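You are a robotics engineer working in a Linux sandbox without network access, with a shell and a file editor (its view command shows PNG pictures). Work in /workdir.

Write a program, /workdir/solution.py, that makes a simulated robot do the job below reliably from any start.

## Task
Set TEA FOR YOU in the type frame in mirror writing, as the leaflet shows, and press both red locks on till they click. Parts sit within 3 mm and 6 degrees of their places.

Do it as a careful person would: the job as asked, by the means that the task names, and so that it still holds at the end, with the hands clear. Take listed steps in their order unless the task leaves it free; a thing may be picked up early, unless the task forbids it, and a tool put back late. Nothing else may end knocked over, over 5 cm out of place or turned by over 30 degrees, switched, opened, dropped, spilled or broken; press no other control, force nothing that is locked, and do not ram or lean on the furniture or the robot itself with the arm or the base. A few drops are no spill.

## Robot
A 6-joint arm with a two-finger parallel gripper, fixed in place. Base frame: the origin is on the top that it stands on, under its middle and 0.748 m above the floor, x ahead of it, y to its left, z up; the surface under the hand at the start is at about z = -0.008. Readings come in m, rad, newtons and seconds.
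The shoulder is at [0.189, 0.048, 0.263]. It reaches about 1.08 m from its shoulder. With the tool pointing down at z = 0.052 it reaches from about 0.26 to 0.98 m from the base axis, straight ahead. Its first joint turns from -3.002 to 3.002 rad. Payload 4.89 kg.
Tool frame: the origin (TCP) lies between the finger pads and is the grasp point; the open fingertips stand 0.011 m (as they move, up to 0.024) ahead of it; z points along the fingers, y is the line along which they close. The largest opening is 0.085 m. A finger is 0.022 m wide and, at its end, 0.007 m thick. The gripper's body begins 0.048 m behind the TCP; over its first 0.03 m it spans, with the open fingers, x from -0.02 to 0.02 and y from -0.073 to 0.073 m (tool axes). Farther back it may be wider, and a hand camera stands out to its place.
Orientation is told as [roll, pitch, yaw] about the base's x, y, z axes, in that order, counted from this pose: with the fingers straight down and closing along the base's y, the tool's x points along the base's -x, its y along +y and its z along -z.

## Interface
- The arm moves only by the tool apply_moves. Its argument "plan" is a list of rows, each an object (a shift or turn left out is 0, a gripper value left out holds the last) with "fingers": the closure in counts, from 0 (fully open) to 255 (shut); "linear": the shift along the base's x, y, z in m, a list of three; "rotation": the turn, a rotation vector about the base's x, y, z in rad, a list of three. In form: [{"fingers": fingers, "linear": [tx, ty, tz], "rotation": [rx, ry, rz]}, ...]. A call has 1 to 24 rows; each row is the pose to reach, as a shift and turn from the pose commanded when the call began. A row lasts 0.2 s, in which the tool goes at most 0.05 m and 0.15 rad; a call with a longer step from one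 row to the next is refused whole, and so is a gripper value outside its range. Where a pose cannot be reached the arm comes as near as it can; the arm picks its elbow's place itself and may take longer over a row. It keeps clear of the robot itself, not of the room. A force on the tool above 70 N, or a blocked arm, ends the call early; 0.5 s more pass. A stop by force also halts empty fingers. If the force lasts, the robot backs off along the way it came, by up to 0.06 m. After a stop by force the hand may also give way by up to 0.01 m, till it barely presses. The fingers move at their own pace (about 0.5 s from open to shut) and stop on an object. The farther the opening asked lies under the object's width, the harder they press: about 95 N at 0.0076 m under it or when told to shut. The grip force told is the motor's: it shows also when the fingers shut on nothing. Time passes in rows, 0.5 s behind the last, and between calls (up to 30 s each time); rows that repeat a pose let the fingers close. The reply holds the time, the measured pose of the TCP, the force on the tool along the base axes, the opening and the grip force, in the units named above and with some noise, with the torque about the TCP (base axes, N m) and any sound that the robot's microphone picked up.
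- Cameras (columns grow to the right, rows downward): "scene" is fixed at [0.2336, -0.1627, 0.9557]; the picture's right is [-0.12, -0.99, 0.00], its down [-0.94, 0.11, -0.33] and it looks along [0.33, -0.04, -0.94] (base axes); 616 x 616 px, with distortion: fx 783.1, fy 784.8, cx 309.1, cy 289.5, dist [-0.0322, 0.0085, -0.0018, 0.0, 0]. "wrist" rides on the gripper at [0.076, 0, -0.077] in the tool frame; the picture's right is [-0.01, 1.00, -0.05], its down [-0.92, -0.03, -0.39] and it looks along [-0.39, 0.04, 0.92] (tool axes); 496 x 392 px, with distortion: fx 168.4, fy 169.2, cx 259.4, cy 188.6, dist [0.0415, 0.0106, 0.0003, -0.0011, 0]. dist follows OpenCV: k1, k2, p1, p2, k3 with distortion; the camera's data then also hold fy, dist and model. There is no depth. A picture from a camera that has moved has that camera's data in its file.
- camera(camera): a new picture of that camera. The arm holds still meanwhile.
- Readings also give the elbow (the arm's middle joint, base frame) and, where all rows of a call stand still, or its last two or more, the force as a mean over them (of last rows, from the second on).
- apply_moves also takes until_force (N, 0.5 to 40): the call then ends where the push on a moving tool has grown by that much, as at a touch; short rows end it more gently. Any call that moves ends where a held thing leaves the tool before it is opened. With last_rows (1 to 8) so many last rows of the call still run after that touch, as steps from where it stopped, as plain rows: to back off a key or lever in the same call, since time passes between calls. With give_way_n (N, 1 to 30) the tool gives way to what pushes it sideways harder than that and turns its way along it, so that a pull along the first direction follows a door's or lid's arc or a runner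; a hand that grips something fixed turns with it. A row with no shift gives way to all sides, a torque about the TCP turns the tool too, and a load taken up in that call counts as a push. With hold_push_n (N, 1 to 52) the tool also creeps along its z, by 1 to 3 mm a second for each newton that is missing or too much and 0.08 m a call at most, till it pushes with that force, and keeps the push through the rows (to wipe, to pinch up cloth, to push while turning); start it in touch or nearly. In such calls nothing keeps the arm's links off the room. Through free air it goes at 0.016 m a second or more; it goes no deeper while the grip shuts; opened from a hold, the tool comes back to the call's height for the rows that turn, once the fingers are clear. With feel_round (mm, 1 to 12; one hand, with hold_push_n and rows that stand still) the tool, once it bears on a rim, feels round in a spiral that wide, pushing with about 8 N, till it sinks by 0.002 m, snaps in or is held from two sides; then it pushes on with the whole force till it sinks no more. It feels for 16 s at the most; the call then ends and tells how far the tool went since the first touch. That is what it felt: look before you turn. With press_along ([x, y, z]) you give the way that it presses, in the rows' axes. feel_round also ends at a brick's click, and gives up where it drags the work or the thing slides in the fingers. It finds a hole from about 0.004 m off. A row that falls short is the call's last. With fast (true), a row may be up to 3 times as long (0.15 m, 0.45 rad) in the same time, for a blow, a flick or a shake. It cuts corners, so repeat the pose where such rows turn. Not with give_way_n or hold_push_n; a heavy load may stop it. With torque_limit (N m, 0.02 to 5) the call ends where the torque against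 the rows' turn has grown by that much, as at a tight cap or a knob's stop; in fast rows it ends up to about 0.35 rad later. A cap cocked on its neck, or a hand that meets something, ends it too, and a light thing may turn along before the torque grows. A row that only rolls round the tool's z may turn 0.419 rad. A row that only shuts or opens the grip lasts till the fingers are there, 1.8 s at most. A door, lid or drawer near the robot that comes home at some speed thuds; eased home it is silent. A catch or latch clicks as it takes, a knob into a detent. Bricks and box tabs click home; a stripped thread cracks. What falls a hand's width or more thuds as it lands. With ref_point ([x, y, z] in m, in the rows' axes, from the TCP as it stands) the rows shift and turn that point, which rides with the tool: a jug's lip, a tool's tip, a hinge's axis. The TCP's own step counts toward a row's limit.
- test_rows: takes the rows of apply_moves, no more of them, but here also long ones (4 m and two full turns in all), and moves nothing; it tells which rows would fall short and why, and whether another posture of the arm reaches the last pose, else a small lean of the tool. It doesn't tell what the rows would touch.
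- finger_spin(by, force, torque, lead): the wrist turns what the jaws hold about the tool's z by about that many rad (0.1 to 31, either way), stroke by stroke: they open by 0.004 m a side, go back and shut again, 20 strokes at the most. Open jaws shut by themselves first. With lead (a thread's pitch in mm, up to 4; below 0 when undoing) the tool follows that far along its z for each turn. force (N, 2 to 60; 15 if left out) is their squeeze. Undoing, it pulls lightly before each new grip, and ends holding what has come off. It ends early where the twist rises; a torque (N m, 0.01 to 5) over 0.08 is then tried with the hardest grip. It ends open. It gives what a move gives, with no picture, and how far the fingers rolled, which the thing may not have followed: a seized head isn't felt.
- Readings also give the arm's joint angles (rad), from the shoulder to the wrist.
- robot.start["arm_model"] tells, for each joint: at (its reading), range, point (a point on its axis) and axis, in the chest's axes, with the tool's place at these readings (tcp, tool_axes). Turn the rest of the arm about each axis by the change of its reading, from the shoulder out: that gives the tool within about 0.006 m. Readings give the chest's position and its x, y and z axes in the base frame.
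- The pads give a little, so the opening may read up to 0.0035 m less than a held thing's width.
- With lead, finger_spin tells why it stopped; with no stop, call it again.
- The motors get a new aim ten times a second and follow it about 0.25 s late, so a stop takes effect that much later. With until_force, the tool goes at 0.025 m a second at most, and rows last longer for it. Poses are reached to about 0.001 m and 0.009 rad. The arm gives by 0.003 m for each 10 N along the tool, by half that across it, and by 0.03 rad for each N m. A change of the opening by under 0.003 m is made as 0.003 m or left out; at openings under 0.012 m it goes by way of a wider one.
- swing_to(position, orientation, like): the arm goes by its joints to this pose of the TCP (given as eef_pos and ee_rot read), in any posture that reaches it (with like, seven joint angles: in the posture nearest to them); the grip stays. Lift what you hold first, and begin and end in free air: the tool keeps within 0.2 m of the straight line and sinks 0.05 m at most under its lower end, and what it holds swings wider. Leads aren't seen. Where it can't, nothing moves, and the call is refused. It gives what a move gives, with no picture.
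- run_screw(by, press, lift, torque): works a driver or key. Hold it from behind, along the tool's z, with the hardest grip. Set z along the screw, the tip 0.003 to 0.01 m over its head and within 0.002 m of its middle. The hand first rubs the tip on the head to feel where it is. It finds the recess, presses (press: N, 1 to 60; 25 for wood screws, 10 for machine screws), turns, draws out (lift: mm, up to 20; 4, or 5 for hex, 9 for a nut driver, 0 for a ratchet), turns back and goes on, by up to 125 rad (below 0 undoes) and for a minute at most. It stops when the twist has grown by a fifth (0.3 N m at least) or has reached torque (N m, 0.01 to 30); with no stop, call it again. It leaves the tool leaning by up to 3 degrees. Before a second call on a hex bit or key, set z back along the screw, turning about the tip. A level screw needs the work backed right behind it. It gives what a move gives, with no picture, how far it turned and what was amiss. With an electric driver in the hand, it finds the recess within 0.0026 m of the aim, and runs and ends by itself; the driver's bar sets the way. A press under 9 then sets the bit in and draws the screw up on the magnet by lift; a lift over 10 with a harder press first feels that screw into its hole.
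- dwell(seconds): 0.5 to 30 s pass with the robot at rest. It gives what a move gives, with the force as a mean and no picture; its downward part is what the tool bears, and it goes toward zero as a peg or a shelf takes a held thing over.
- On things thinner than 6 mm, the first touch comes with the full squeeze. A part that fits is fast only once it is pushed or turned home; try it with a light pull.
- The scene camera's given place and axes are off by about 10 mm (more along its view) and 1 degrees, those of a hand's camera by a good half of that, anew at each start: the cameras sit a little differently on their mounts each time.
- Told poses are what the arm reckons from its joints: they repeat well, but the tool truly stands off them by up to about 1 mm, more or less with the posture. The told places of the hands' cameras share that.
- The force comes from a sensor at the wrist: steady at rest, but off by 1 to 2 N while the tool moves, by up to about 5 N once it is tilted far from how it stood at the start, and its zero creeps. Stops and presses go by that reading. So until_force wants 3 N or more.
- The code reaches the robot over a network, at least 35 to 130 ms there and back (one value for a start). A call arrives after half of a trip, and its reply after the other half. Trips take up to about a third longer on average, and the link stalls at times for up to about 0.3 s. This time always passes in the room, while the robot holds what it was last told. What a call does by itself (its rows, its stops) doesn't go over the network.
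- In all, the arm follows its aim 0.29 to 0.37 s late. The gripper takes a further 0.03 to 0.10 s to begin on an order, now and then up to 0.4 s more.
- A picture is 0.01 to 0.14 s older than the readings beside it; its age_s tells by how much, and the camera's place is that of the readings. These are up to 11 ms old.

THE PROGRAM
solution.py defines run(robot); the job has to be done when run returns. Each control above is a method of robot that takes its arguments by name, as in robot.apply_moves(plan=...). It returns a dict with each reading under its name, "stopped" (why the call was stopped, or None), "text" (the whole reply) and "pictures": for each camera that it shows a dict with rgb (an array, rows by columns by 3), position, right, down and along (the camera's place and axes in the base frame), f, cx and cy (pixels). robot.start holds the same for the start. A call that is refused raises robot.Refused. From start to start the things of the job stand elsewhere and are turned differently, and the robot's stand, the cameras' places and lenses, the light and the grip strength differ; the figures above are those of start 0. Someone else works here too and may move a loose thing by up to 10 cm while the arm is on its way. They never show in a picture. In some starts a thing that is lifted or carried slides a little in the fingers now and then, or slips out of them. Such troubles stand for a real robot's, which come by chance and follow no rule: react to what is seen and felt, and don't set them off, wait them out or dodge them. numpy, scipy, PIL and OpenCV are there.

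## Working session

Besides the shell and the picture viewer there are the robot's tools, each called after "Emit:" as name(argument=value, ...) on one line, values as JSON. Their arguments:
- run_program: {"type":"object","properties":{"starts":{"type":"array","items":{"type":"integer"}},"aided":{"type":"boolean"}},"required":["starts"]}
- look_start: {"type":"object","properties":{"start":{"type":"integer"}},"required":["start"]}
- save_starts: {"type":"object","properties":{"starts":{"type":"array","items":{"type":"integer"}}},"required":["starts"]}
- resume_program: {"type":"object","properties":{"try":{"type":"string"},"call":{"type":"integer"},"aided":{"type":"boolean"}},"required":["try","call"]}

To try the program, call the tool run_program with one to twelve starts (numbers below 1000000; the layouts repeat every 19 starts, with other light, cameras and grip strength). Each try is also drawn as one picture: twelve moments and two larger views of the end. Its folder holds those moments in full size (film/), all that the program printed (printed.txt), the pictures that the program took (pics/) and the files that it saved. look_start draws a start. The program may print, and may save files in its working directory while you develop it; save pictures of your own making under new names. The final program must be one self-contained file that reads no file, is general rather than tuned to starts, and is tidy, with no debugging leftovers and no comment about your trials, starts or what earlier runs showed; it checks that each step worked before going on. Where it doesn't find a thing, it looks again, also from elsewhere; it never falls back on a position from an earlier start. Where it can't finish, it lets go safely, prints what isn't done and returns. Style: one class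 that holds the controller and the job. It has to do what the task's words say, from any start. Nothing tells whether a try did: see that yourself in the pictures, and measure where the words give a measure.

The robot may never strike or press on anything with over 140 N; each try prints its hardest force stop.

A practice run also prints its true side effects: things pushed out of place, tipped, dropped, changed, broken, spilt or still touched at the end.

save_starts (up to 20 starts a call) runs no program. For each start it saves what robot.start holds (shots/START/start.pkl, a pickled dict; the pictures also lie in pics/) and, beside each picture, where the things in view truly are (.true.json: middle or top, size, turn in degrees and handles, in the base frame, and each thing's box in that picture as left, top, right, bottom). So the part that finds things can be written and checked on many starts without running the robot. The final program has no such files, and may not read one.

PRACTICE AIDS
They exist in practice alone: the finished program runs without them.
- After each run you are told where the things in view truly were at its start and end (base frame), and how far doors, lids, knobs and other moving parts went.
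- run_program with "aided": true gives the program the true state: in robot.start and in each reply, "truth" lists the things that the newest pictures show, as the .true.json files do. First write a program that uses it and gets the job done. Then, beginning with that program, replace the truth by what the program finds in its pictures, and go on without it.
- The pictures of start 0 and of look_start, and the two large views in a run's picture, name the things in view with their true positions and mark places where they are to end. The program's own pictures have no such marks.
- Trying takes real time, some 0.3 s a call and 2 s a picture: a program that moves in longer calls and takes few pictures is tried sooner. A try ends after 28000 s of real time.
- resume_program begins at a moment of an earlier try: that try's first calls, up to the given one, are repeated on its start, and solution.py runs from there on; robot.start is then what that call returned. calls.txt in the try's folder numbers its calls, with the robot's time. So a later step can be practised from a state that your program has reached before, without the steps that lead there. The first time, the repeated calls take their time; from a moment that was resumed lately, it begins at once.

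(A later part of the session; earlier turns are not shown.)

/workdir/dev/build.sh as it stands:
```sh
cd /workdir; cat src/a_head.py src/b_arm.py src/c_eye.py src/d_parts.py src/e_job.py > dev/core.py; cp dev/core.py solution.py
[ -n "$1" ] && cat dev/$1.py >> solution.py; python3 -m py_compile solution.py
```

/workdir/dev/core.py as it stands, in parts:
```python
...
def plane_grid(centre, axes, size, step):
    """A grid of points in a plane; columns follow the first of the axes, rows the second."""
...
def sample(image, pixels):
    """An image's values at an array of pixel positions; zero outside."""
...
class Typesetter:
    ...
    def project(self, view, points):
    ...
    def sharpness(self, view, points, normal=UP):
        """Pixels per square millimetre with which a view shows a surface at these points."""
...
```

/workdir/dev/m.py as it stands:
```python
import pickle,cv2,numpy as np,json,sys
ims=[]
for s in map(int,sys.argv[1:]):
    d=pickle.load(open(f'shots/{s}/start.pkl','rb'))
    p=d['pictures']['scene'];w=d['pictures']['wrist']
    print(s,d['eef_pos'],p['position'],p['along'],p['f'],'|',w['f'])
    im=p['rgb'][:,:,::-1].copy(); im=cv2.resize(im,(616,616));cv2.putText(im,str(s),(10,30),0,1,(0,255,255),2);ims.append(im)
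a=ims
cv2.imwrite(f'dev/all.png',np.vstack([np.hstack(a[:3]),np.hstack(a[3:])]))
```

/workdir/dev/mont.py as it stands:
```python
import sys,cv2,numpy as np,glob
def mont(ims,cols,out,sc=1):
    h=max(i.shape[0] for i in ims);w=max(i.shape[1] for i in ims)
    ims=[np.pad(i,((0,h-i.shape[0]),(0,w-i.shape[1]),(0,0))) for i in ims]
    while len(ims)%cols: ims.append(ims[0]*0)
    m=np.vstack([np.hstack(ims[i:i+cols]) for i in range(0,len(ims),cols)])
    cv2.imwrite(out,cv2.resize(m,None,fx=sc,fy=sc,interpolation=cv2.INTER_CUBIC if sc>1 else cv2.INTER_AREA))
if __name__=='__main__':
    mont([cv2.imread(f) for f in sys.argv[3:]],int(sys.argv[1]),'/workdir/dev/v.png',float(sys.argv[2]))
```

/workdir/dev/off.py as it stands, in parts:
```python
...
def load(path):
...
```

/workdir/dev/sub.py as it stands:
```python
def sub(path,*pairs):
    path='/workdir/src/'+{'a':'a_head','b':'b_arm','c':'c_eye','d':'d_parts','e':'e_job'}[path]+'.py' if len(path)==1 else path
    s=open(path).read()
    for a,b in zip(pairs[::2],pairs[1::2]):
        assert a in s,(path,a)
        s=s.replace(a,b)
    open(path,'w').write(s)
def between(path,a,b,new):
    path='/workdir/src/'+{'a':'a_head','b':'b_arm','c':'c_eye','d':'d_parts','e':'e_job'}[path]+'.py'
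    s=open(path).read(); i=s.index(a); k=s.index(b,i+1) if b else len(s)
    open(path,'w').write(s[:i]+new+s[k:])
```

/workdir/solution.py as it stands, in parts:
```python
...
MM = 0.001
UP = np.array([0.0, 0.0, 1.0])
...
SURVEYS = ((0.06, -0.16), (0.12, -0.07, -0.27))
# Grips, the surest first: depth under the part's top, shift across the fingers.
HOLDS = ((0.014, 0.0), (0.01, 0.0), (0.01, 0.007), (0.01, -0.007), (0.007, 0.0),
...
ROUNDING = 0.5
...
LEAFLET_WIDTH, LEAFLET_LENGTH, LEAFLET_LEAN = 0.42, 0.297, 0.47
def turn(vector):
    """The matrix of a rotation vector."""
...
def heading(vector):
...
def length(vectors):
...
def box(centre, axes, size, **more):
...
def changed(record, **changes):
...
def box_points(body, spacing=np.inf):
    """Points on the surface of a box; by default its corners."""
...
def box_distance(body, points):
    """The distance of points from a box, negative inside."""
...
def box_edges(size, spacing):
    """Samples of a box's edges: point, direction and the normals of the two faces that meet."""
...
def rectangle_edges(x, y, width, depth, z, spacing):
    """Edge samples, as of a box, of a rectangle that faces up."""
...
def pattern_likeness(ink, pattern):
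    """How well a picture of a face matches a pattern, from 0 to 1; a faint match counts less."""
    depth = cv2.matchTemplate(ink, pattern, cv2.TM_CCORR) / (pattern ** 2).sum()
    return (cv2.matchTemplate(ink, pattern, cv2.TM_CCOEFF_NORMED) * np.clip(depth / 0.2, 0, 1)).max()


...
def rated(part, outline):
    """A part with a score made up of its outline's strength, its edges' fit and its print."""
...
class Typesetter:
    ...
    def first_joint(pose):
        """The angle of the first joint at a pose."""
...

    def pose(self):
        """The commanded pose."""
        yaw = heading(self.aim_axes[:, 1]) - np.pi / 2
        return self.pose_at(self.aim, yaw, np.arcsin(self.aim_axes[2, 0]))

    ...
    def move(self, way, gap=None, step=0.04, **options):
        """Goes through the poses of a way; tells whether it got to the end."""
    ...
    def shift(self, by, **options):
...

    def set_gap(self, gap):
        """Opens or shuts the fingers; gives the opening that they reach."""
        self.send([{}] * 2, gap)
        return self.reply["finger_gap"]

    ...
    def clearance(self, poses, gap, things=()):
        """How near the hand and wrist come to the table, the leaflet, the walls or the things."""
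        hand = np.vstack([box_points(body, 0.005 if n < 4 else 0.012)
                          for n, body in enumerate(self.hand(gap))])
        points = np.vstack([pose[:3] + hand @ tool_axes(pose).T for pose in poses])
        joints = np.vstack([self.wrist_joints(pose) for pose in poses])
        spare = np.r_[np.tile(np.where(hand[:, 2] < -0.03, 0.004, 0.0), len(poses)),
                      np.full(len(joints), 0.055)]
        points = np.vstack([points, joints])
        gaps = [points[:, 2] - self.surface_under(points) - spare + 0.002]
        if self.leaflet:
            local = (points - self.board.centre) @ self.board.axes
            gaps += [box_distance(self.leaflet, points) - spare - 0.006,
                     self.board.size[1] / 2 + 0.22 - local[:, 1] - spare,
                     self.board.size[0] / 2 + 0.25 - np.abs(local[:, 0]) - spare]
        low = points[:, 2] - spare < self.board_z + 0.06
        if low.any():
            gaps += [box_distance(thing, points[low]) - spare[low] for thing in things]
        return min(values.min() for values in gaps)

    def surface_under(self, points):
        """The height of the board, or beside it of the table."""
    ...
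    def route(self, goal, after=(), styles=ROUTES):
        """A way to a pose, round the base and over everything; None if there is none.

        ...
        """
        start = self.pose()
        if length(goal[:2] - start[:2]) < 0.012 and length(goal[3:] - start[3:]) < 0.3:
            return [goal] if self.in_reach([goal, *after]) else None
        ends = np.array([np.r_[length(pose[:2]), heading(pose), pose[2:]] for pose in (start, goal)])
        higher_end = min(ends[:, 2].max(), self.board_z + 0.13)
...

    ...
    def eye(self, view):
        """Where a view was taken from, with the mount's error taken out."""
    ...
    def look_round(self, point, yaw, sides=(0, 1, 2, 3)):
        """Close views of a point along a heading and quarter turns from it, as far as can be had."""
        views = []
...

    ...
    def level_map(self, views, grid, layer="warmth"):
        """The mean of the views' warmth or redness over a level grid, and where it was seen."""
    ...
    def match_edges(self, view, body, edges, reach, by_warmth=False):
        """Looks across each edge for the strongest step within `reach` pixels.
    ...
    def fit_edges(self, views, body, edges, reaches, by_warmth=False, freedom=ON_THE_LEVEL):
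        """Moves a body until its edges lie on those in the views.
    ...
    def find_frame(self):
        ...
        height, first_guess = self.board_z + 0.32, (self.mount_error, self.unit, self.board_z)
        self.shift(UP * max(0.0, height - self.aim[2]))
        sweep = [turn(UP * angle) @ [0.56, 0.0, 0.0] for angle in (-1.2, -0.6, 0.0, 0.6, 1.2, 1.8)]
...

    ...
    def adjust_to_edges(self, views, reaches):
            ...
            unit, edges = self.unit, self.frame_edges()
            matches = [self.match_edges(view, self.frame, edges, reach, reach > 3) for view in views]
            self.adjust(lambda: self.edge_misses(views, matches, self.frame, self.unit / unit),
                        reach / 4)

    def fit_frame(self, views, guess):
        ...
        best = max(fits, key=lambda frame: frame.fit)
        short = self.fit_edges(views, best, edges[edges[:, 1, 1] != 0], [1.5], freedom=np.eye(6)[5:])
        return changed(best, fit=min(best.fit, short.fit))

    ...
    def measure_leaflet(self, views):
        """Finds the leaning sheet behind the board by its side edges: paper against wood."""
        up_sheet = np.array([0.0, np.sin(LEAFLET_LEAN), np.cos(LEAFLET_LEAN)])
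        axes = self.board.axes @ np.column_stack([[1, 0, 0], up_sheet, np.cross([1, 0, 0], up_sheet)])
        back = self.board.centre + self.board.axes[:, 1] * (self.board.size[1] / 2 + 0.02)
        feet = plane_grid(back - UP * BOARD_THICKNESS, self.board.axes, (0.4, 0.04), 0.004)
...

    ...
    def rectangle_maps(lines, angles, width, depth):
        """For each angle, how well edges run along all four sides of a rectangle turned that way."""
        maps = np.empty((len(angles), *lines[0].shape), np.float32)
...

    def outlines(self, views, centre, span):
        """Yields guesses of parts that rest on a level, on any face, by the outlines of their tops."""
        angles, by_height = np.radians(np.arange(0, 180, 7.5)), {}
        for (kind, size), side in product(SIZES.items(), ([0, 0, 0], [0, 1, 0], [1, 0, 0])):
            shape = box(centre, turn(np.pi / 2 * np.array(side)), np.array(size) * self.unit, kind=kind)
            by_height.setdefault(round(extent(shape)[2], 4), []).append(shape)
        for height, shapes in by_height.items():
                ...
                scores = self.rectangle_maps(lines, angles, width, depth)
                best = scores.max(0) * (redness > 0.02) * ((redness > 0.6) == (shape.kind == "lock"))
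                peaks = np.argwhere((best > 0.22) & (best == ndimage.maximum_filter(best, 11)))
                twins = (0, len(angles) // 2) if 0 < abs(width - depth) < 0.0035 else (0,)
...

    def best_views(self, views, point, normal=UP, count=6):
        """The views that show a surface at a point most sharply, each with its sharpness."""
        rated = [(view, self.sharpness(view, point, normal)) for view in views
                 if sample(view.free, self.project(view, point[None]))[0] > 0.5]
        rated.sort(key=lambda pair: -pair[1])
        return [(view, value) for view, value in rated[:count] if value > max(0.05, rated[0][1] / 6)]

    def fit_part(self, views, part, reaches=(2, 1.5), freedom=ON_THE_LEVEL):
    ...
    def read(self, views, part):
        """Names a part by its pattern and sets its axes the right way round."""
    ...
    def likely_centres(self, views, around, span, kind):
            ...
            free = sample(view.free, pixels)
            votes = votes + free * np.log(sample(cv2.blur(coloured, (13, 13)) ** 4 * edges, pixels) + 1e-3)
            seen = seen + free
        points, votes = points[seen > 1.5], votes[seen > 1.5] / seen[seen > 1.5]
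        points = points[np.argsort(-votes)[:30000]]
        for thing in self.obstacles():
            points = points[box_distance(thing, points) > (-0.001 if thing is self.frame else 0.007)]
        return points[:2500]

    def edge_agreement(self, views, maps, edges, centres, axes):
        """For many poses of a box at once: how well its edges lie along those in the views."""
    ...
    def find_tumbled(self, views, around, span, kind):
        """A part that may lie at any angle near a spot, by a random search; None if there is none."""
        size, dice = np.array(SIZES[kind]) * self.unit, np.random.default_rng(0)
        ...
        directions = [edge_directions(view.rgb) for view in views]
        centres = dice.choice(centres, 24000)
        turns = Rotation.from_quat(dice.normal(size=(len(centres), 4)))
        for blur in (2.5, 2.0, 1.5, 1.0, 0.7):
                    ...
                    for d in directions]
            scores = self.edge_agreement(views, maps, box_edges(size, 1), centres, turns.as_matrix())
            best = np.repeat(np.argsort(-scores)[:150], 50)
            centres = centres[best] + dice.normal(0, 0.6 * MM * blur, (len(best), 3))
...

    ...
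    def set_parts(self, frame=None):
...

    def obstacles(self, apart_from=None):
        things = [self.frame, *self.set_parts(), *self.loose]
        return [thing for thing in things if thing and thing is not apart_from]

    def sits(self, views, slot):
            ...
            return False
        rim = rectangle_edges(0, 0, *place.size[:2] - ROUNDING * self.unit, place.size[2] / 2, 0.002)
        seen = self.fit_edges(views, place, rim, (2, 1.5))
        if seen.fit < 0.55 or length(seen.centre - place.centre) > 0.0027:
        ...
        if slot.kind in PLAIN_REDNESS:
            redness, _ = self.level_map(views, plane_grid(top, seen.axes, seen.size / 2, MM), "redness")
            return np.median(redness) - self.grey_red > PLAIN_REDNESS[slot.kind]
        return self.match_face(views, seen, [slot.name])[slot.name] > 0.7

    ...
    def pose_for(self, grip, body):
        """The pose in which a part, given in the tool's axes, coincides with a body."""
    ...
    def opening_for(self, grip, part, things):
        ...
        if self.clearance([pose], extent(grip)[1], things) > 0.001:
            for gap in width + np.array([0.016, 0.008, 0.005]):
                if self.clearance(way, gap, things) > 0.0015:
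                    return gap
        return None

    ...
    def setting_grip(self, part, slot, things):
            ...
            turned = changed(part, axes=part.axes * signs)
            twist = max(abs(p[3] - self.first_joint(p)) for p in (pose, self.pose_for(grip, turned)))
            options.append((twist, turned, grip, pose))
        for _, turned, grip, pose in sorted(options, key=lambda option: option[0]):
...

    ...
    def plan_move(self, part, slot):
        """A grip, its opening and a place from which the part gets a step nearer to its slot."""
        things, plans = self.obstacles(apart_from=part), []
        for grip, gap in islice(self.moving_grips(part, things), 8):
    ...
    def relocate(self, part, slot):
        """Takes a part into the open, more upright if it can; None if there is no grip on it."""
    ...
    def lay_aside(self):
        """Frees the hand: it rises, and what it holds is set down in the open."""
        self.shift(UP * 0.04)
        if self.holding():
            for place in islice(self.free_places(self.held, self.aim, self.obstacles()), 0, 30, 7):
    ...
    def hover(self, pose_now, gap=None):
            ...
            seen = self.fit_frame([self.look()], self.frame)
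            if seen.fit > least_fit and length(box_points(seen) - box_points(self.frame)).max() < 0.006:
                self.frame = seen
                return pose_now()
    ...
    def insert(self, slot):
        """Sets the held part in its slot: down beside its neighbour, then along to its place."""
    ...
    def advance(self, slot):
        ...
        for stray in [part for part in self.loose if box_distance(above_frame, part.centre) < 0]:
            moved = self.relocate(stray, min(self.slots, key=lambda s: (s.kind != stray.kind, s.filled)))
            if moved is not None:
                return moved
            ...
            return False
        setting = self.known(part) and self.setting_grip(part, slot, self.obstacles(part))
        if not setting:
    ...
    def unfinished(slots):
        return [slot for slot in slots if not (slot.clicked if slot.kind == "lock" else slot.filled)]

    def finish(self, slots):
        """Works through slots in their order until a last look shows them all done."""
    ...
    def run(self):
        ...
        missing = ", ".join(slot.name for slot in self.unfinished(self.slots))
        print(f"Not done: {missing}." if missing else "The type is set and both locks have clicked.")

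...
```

View /workdir/dev/v.png

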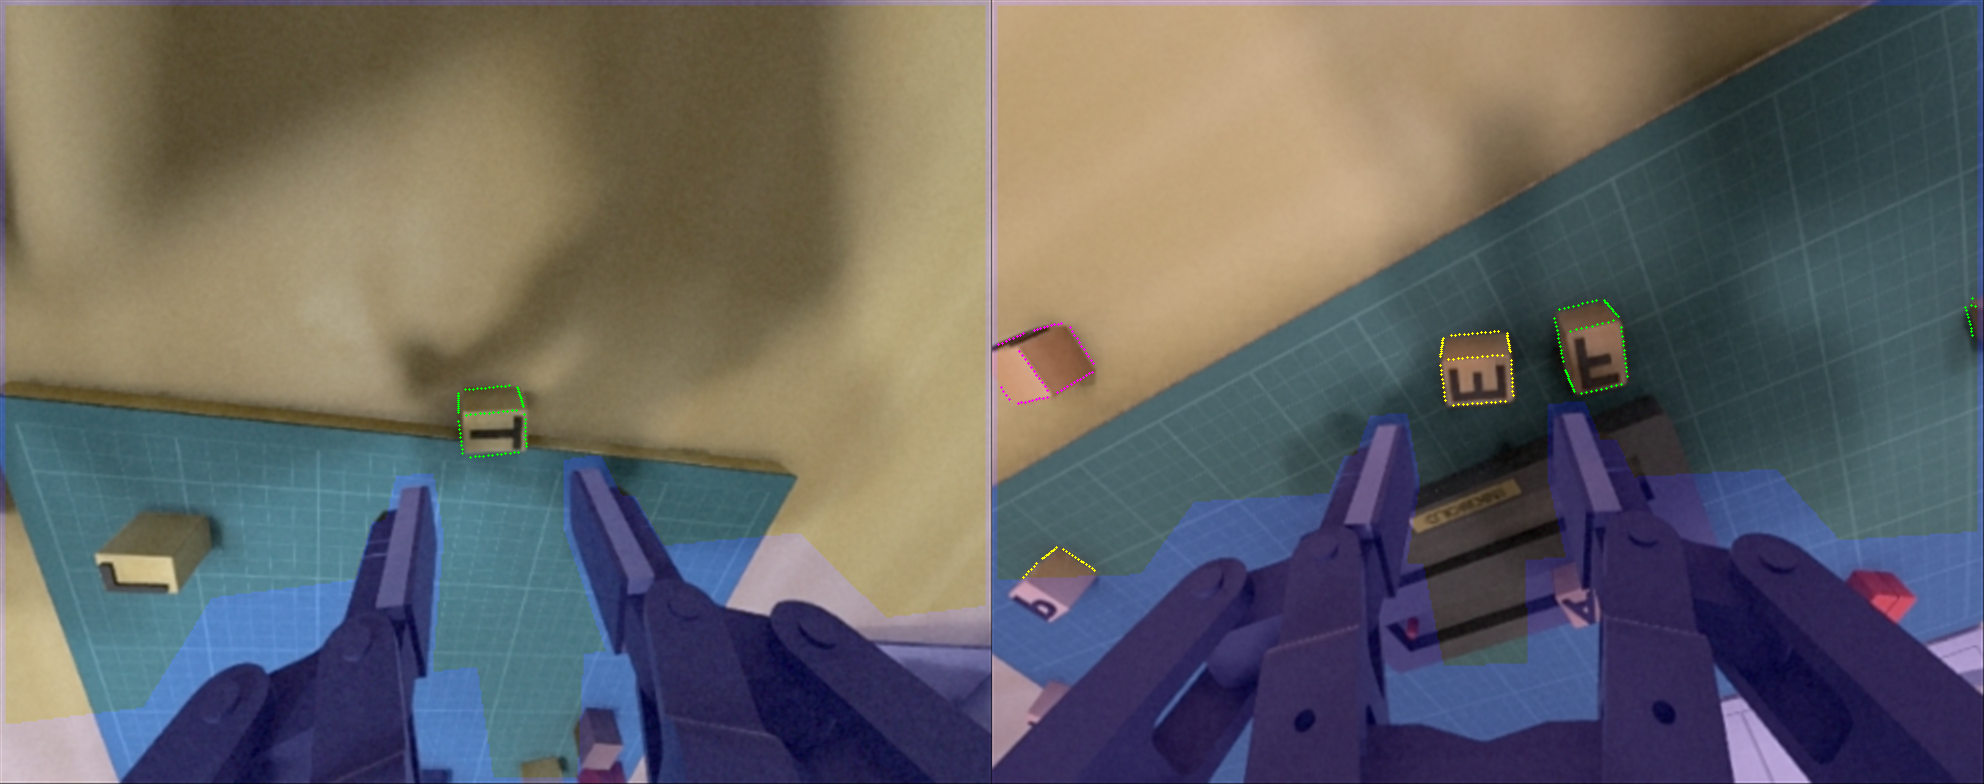

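```bash
cd /workdir && python3 - <<'E'
import sys; sys.path.insert(0,'/workdir/dev')
from sub import *
sub('b','''self.surface_under(points) - spare + 0.002]''','''self.surface_under(points) - np.maximum(spare - 0.002, 0)]''',
'''    def pose(self):
''','''    def twist(self, pose):
        """How far the last joint is turned from the middle of its range."""
        return abs(pose[3] - self.first_joint(pose))

    def pose(self):
''','''        start = self.pose()
        if length(goal''','''        start = self.pose()
        if self.twist(goal) > MOST_TWIST:
            return None
        if length(goal''',
'''    def set_gap(self''','''    def rise(self, height):
        """Lifts the hand; where a joint is at its end, it heads for an easier posture instead."""
        if not self.shift(UP * height):
            pose = self.pose()
            easy = np.r_[pose[:2] * 0.56 / length(pose[:2]), 0.3, self.first_joint(pose), 0.0]
            self.move([pose + 0.2 * (easy - pose)])

    def set_gap(self''')
sub('a','''TILTS =''','''MOST_TWIST = 2.97
TILTS =''')
sub('c','self.shift(UP * max(0.0, height - self.aim[2]))','self.rise(max(0.0, height - self.aim[2]))')
sub('e','''            twist = max(abs(p[3] - self.first_joint(p)) for p in (pose, self.pose_for(grip, turned)))
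''','''            twist = max(self.twist(pose), self.twist(self.pose_for(grip, turned)))
''','''        self.shift(UP * 0.04)
''','''        self.rise(0.04)
''','''            for gap in width + np.array([0.016, 0.008, 0.005]):
                if self.clearance(way, gap, things) > 0.0015:
                    return gap
''','''            for play, room in OPENINGS:
                if self.clearance(way, width + play + 2 * room, things) > 0.0015:
                    return width + play
''','''    def obstacles(self, apart_from=None):
        things = [self.frame, *self.set_parts(), *self.loose]
        return [thing for thing in things if thing and thing is not apart_from]
''','''    def obstacles(self):
        return [self.frame, *self.set_parts(), *self.loose] if self.frame else []

    def in_the_way(self, part, slot):
        """What the hand has to avoid beside a part; after a setback it keeps farther away."""
        return [changed(thing, size=thing.size + 0.002 * (slot.setbacks % 3))
                for thing in self.obstacles() if thing is not part]
''','self.obstacles(apart_from=part)','self.in_the_way(part, slot)','self.obstacles(part)','self.in_the_way(part, slot)')
sub('a','''# Grips, the surest''','''# Openings, the widest first: play round the part, more room wanted outside the fingers.
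OPENINGS = ((0.016, 0.0025), (0.008, 0.001), (0.005, 0.0))
# Grips, the surest''')
E
sh dev/build.sh; awk 'length>100{print FILENAME": "FNR": "length}' src/*.py; python3 -m pyflakes solution.py 2>&1 | head; wc solution.py
```

```text
src/a_head.py: 252: 101
src/b_arm.py: 167: 101
src/c_eye.py: 68: 101
src/c_eye.py: 274: 101
src/c_eye.py: 286: 101
src/c_eye.py: 316: 102
src/d_parts.py: 21: 101
src/d_parts.py: 32: 103
src/d_parts.py: 35: 104
src/d_parts.py: 44: 101
src/d_parts.py: 57: 101
src/d_parts.py: 96: 101
src/d_parts.py: 126: 107
src/d_parts.py: 131: 101
src/d_parts.py: 152: 102
src/d_parts.py: 163: 101
src/e_job.py: 28: 101
src/e_job.py: 33: 104
src/e_job.py: 330: 104
src/e_job.py: 394: 105
src/e_job.py: 427: 101
src/e_job.py: 463: 101
python3.13: No module named pyflakes
 1498  9106 77906 solution.py
```

```bash
cd /workdir && cat > dev/e27.py <<'E'
from off import *
ims=[]
for r in sorted(glob.glob('runs/021_start*'))+['runs/016_start34','runs/016_start25']:
    j,V,T,L=load(r); f=j.leaflet
    grid=plane_grid(f.centre+.015*f.axes[:,2],f.axes,f.size,.0008)[::-1]
    tot=w=0
    for v in V:
        px=j.project(v,grid); k=(j.sharpness(v,grid,f.axes[:,2])*sample(v.free,px))**8*(((grid-v.place)@v.axes)[...,2]>.05)
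        tot=tot+k[...,None]*sample(v.rgb,px); w=w+k[...,None]
    im=tot/(w+1e-30); ims.append((im[...,::-1]*230/np.percentile(im,97)).clip(0,255).astype('uint8'))
cv2.imwrite('dev/v.png',np.vstack([np.hstack(ims[i:i+4]) for i in(0,4,8)]))
E
python3 dev/e27.py
```

```text
(no output)
```

View /workdir/dev/v.png

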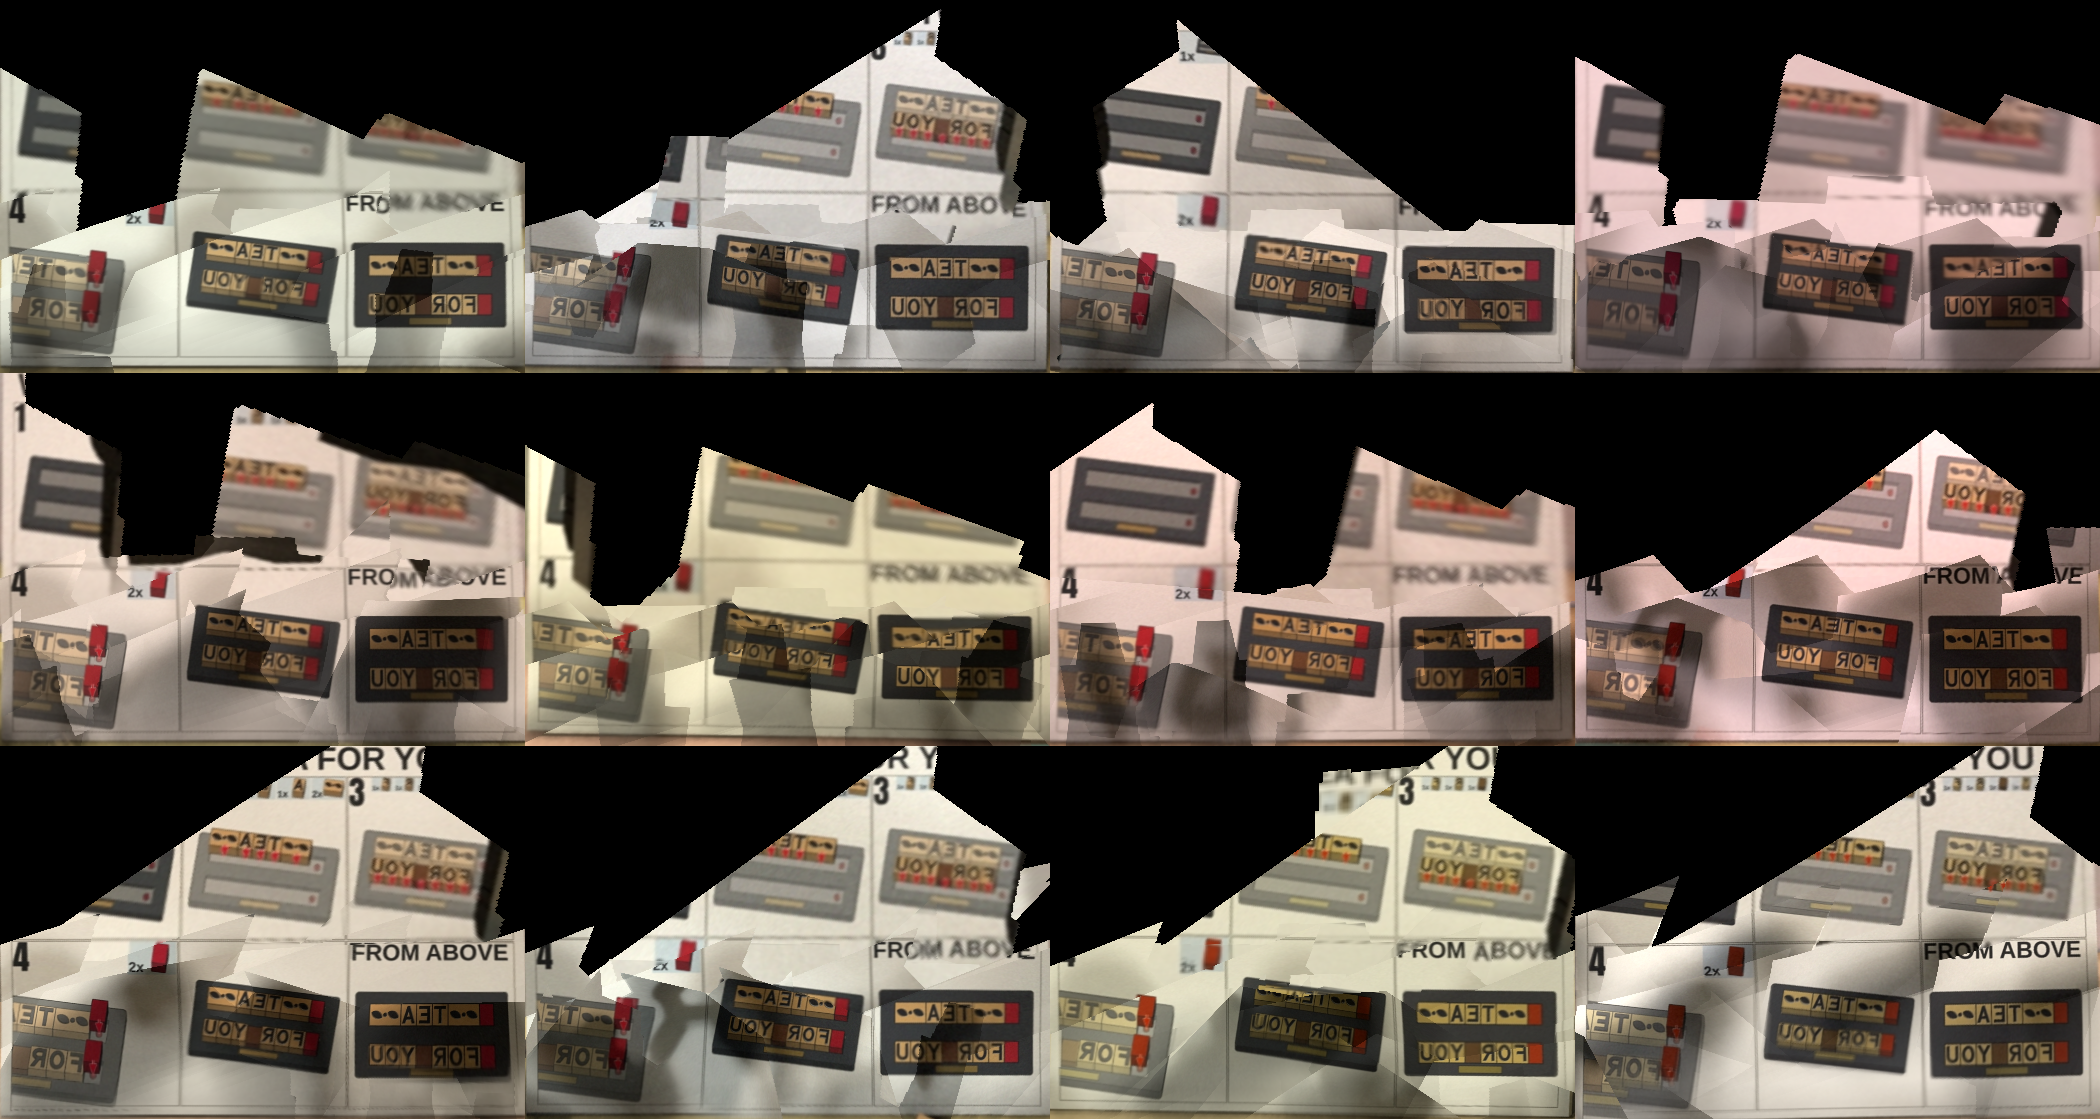

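```bash
cd /workdir && python3 - <<'E'
import sys; sys.path.insert(0,'/workdir/dev')
from sub import *
sub('a','''    return (cv2.matchTemplate(ink, pattern, cv2.TM_CCOEFF_NORMED) * np.clip(depth / 0.2, 0, 1)).max()
''','''    likeness = cv2.matchTemplate(ink, pattern, cv2.TM_CCOEFF_NORMED)
    return (likeness * np.clip(depth / 0.2, 0, 1)).max()
''')
sub('b','''np.r_[length(pose[:2]), heading(pose), pose[2:]] for pose in (start, goal)''','''np.r_[length(end[:2]), heading(end), end[2:]] for end in (start, goal)''')
sub('c','quarter turns from it, as far as can be had.','quarter turns from it, where in reach.',
'''        short = self.fit_edges(views, best, edges[edges[:, 1, 1] != 0], [1.5], freedom=np.eye(6)[5:])
''','''        short_edges = edges[edges[:, 1, 1] != 0]
        short = self.fit_edges(views, best, short_edges, [1.5], freedom=np.eye(6)[5:])
''','''        axes = self.board.axes @ np.column_stack([[1, 0, 0], up_sheet, np.cross([1, 0, 0], up_sheet)])
''','''        axes = self.board.axes @ turn([np.pi / 2 - LEAFLET_LEAN, 0.0, 0.0])
''','''        up_sheet = np.array([0.0, np.sin(LEAFLET_LEAN), np.cos(LEAFLET_LEAN)])
''','','''            matches = [self.match_edges(view, self.frame, edges, reach, reach > 3) for view in views]
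''','''            matches = [self.match_edges(view, self.frame, edges, reach, by_warmth=reach > 3)
                       for view in views]
''')
sub('d','how well edges run along all four sides of a rectangle turned that way.','how well edges run along all sides of a rectangle turned that way.',
'Yields guesses of parts that rest on a level, on any face, by the outlines of their tops.','Yields guesses of parts that rest on a level, on any face, by their top edges.',
'''            shape = box(centre, turn(np.pi / 2 * np.array(side)), np.array(size) * self.unit, kind=kind)
''','''            resting = turn(np.pi / 2 * np.array(side))
            shape = box(centre, resting, np.array(size) * self.unit, kind=kind)
''','''                best = scores.max(0) * (redness > 0.02) * ((redness > 0.6) == (shape.kind == "lock"))
''','''                coloured = (redness > 0.02) & ((redness > 0.6) == (shape.kind == "lock"))
                best = scores.max(0) * coloured
''','''        rated = [(view, self.sharpness(view, point, normal)) for view in views
                 if sample(view.free, self.project(view, point[None]))[0] > 0.5]
        rated.sort(key=lambda pair: -pair[1])
        return [(view, value) for view, value in rated[:count] if value > max(0.05, rated[0][1] / 6)]
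''','''        pairs = [(view, self.sharpness(view, point, normal)) for view in views
                 if sample(view.free, self.project(view, point[None]))[0] > 0.5]
        pairs.sort(key=lambda pair: -pair[1])
        return [pair for pair in pairs[:count] if pair[1] > max(0.05, pairs[0][1] / 6)]
''','''            votes = votes + free * np.log(sample(cv2.blur(coloured, (13, 13)) ** 4 * edges, pixels) + 1e-3)
            seen = seen + free
''','''            evidence = sample(cv2.blur(coloured, (13, 13)) ** 4 * edges, pixels)
            votes, seen = votes + free * np.log(evidence + 1e-3), seen + free
''','''            points = points[box_distance(thing, points) > (-0.001 if thing is self.frame else 0.007)]
''','''            points = points[box_distance(thing, points) > (-MM if thing is self.frame else 0.007)]
''','A part that may lie at any angle near a spot, by a random search; None if there is none.','A part that lies at any angle near a spot, by a random search; or None.',
'''            scores = self.edge_agreement(views, maps, box_edges(size, 1), centres, turns.as_matrix())
''','''            scores = self.edge_agreement(views, maps, edges, centres, turns.as_matrix())
''','''        centres = dice.choice(centres, 24000)
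''','''        centres, edges = dice.choice(centres, 24000), box_edges(size, np.inf)
''')
sub('e','''        rim = rectangle_edges(0, 0, *place.size[:2] - ROUNDING * self.unit, place.size[2] / 2, 0.002)
''','''        width, depth, _ = place.size - ROUNDING * self.unit
        rim = rectangle_edges(0, 0, width, depth, place.size[2] / 2, 0.002)
''','''            redness, _ = self.level_map(views, plane_grid(top, seen.axes, seen.size / 2, MM), "redness")
''','''            middle = plane_grid(top, seen.axes, seen.size / 2, MM)
            redness, _ = self.level_map(views, middle, "redness")
''','''            if seen.fit > least_fit and length(box_points(seen) - box_points(self.frame)).max() < 0.006:
''','''            moved = length(box_points(seen) - box_points(self.frame)).max()
            if seen.fit > least_fit and moved < 0.006:
''','''            moved = self.relocate(stray, min(self.slots, key=lambda s: (s.kind != stray.kind, s.filled)))
''','''            its_slot = min(self.slots, key=lambda other: (other.kind != stray.kind, other.filled))
            moved = self.relocate(stray, its_slot)
''','''        return [slot for slot in slots if not (slot.clicked if slot.kind == "lock" else slot.filled)]
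''','''        return [slot for slot in slots
                if not (slot.clicked if slot.kind == "lock" else slot.filled)]
''','"The type is set and both locks have clicked."','"The type is set; both locks have clicked."')
E
sh dev/build.sh; awk 'length>100{print FILENAME": "FNR": "length}' src/*.py
python3 - <<'E'
import ast,re
s=open('/workdir/solution.py').read(); t=ast.parse(s)
names=[n.name for n in ast.walk(t) if isinstance(n,ast.FunctionDef)]+re.findall(r'^([A-Z_]+)[ ,]',s,re.M)+['Counter','islice','permutations','product']
print([n for n in names if len(re.findall(r'\b'+n+r'\b',s))<2])
for f in ast.walk(t):
    if isinstance(f,ast.FunctionDef):
        st={n.id for n in ast.walk(f) if isinstance(n,ast.Name) and isinstance(n.ctx,ast.Store)}|{a.arg for a in f.args.args}; ld={n.id for n in ast.walk(f) if isinstance(n,ast.Name) and isinstance(n.ctx,ast.Load)}
        if st-ld-{'_'}: print(f.name,st-ld)
E
python3 /tmp/m.py runs/016_start5; sh dev/build.sh harness1
```

```text
src/d_parts.py: 98: 101
['__init__']
27.257760047912598 [0.223126, 173.268073]
34.12024259567261 [0.247678, 260.675407]
2.0578134059906006 [0.247175, 198.143477]
```

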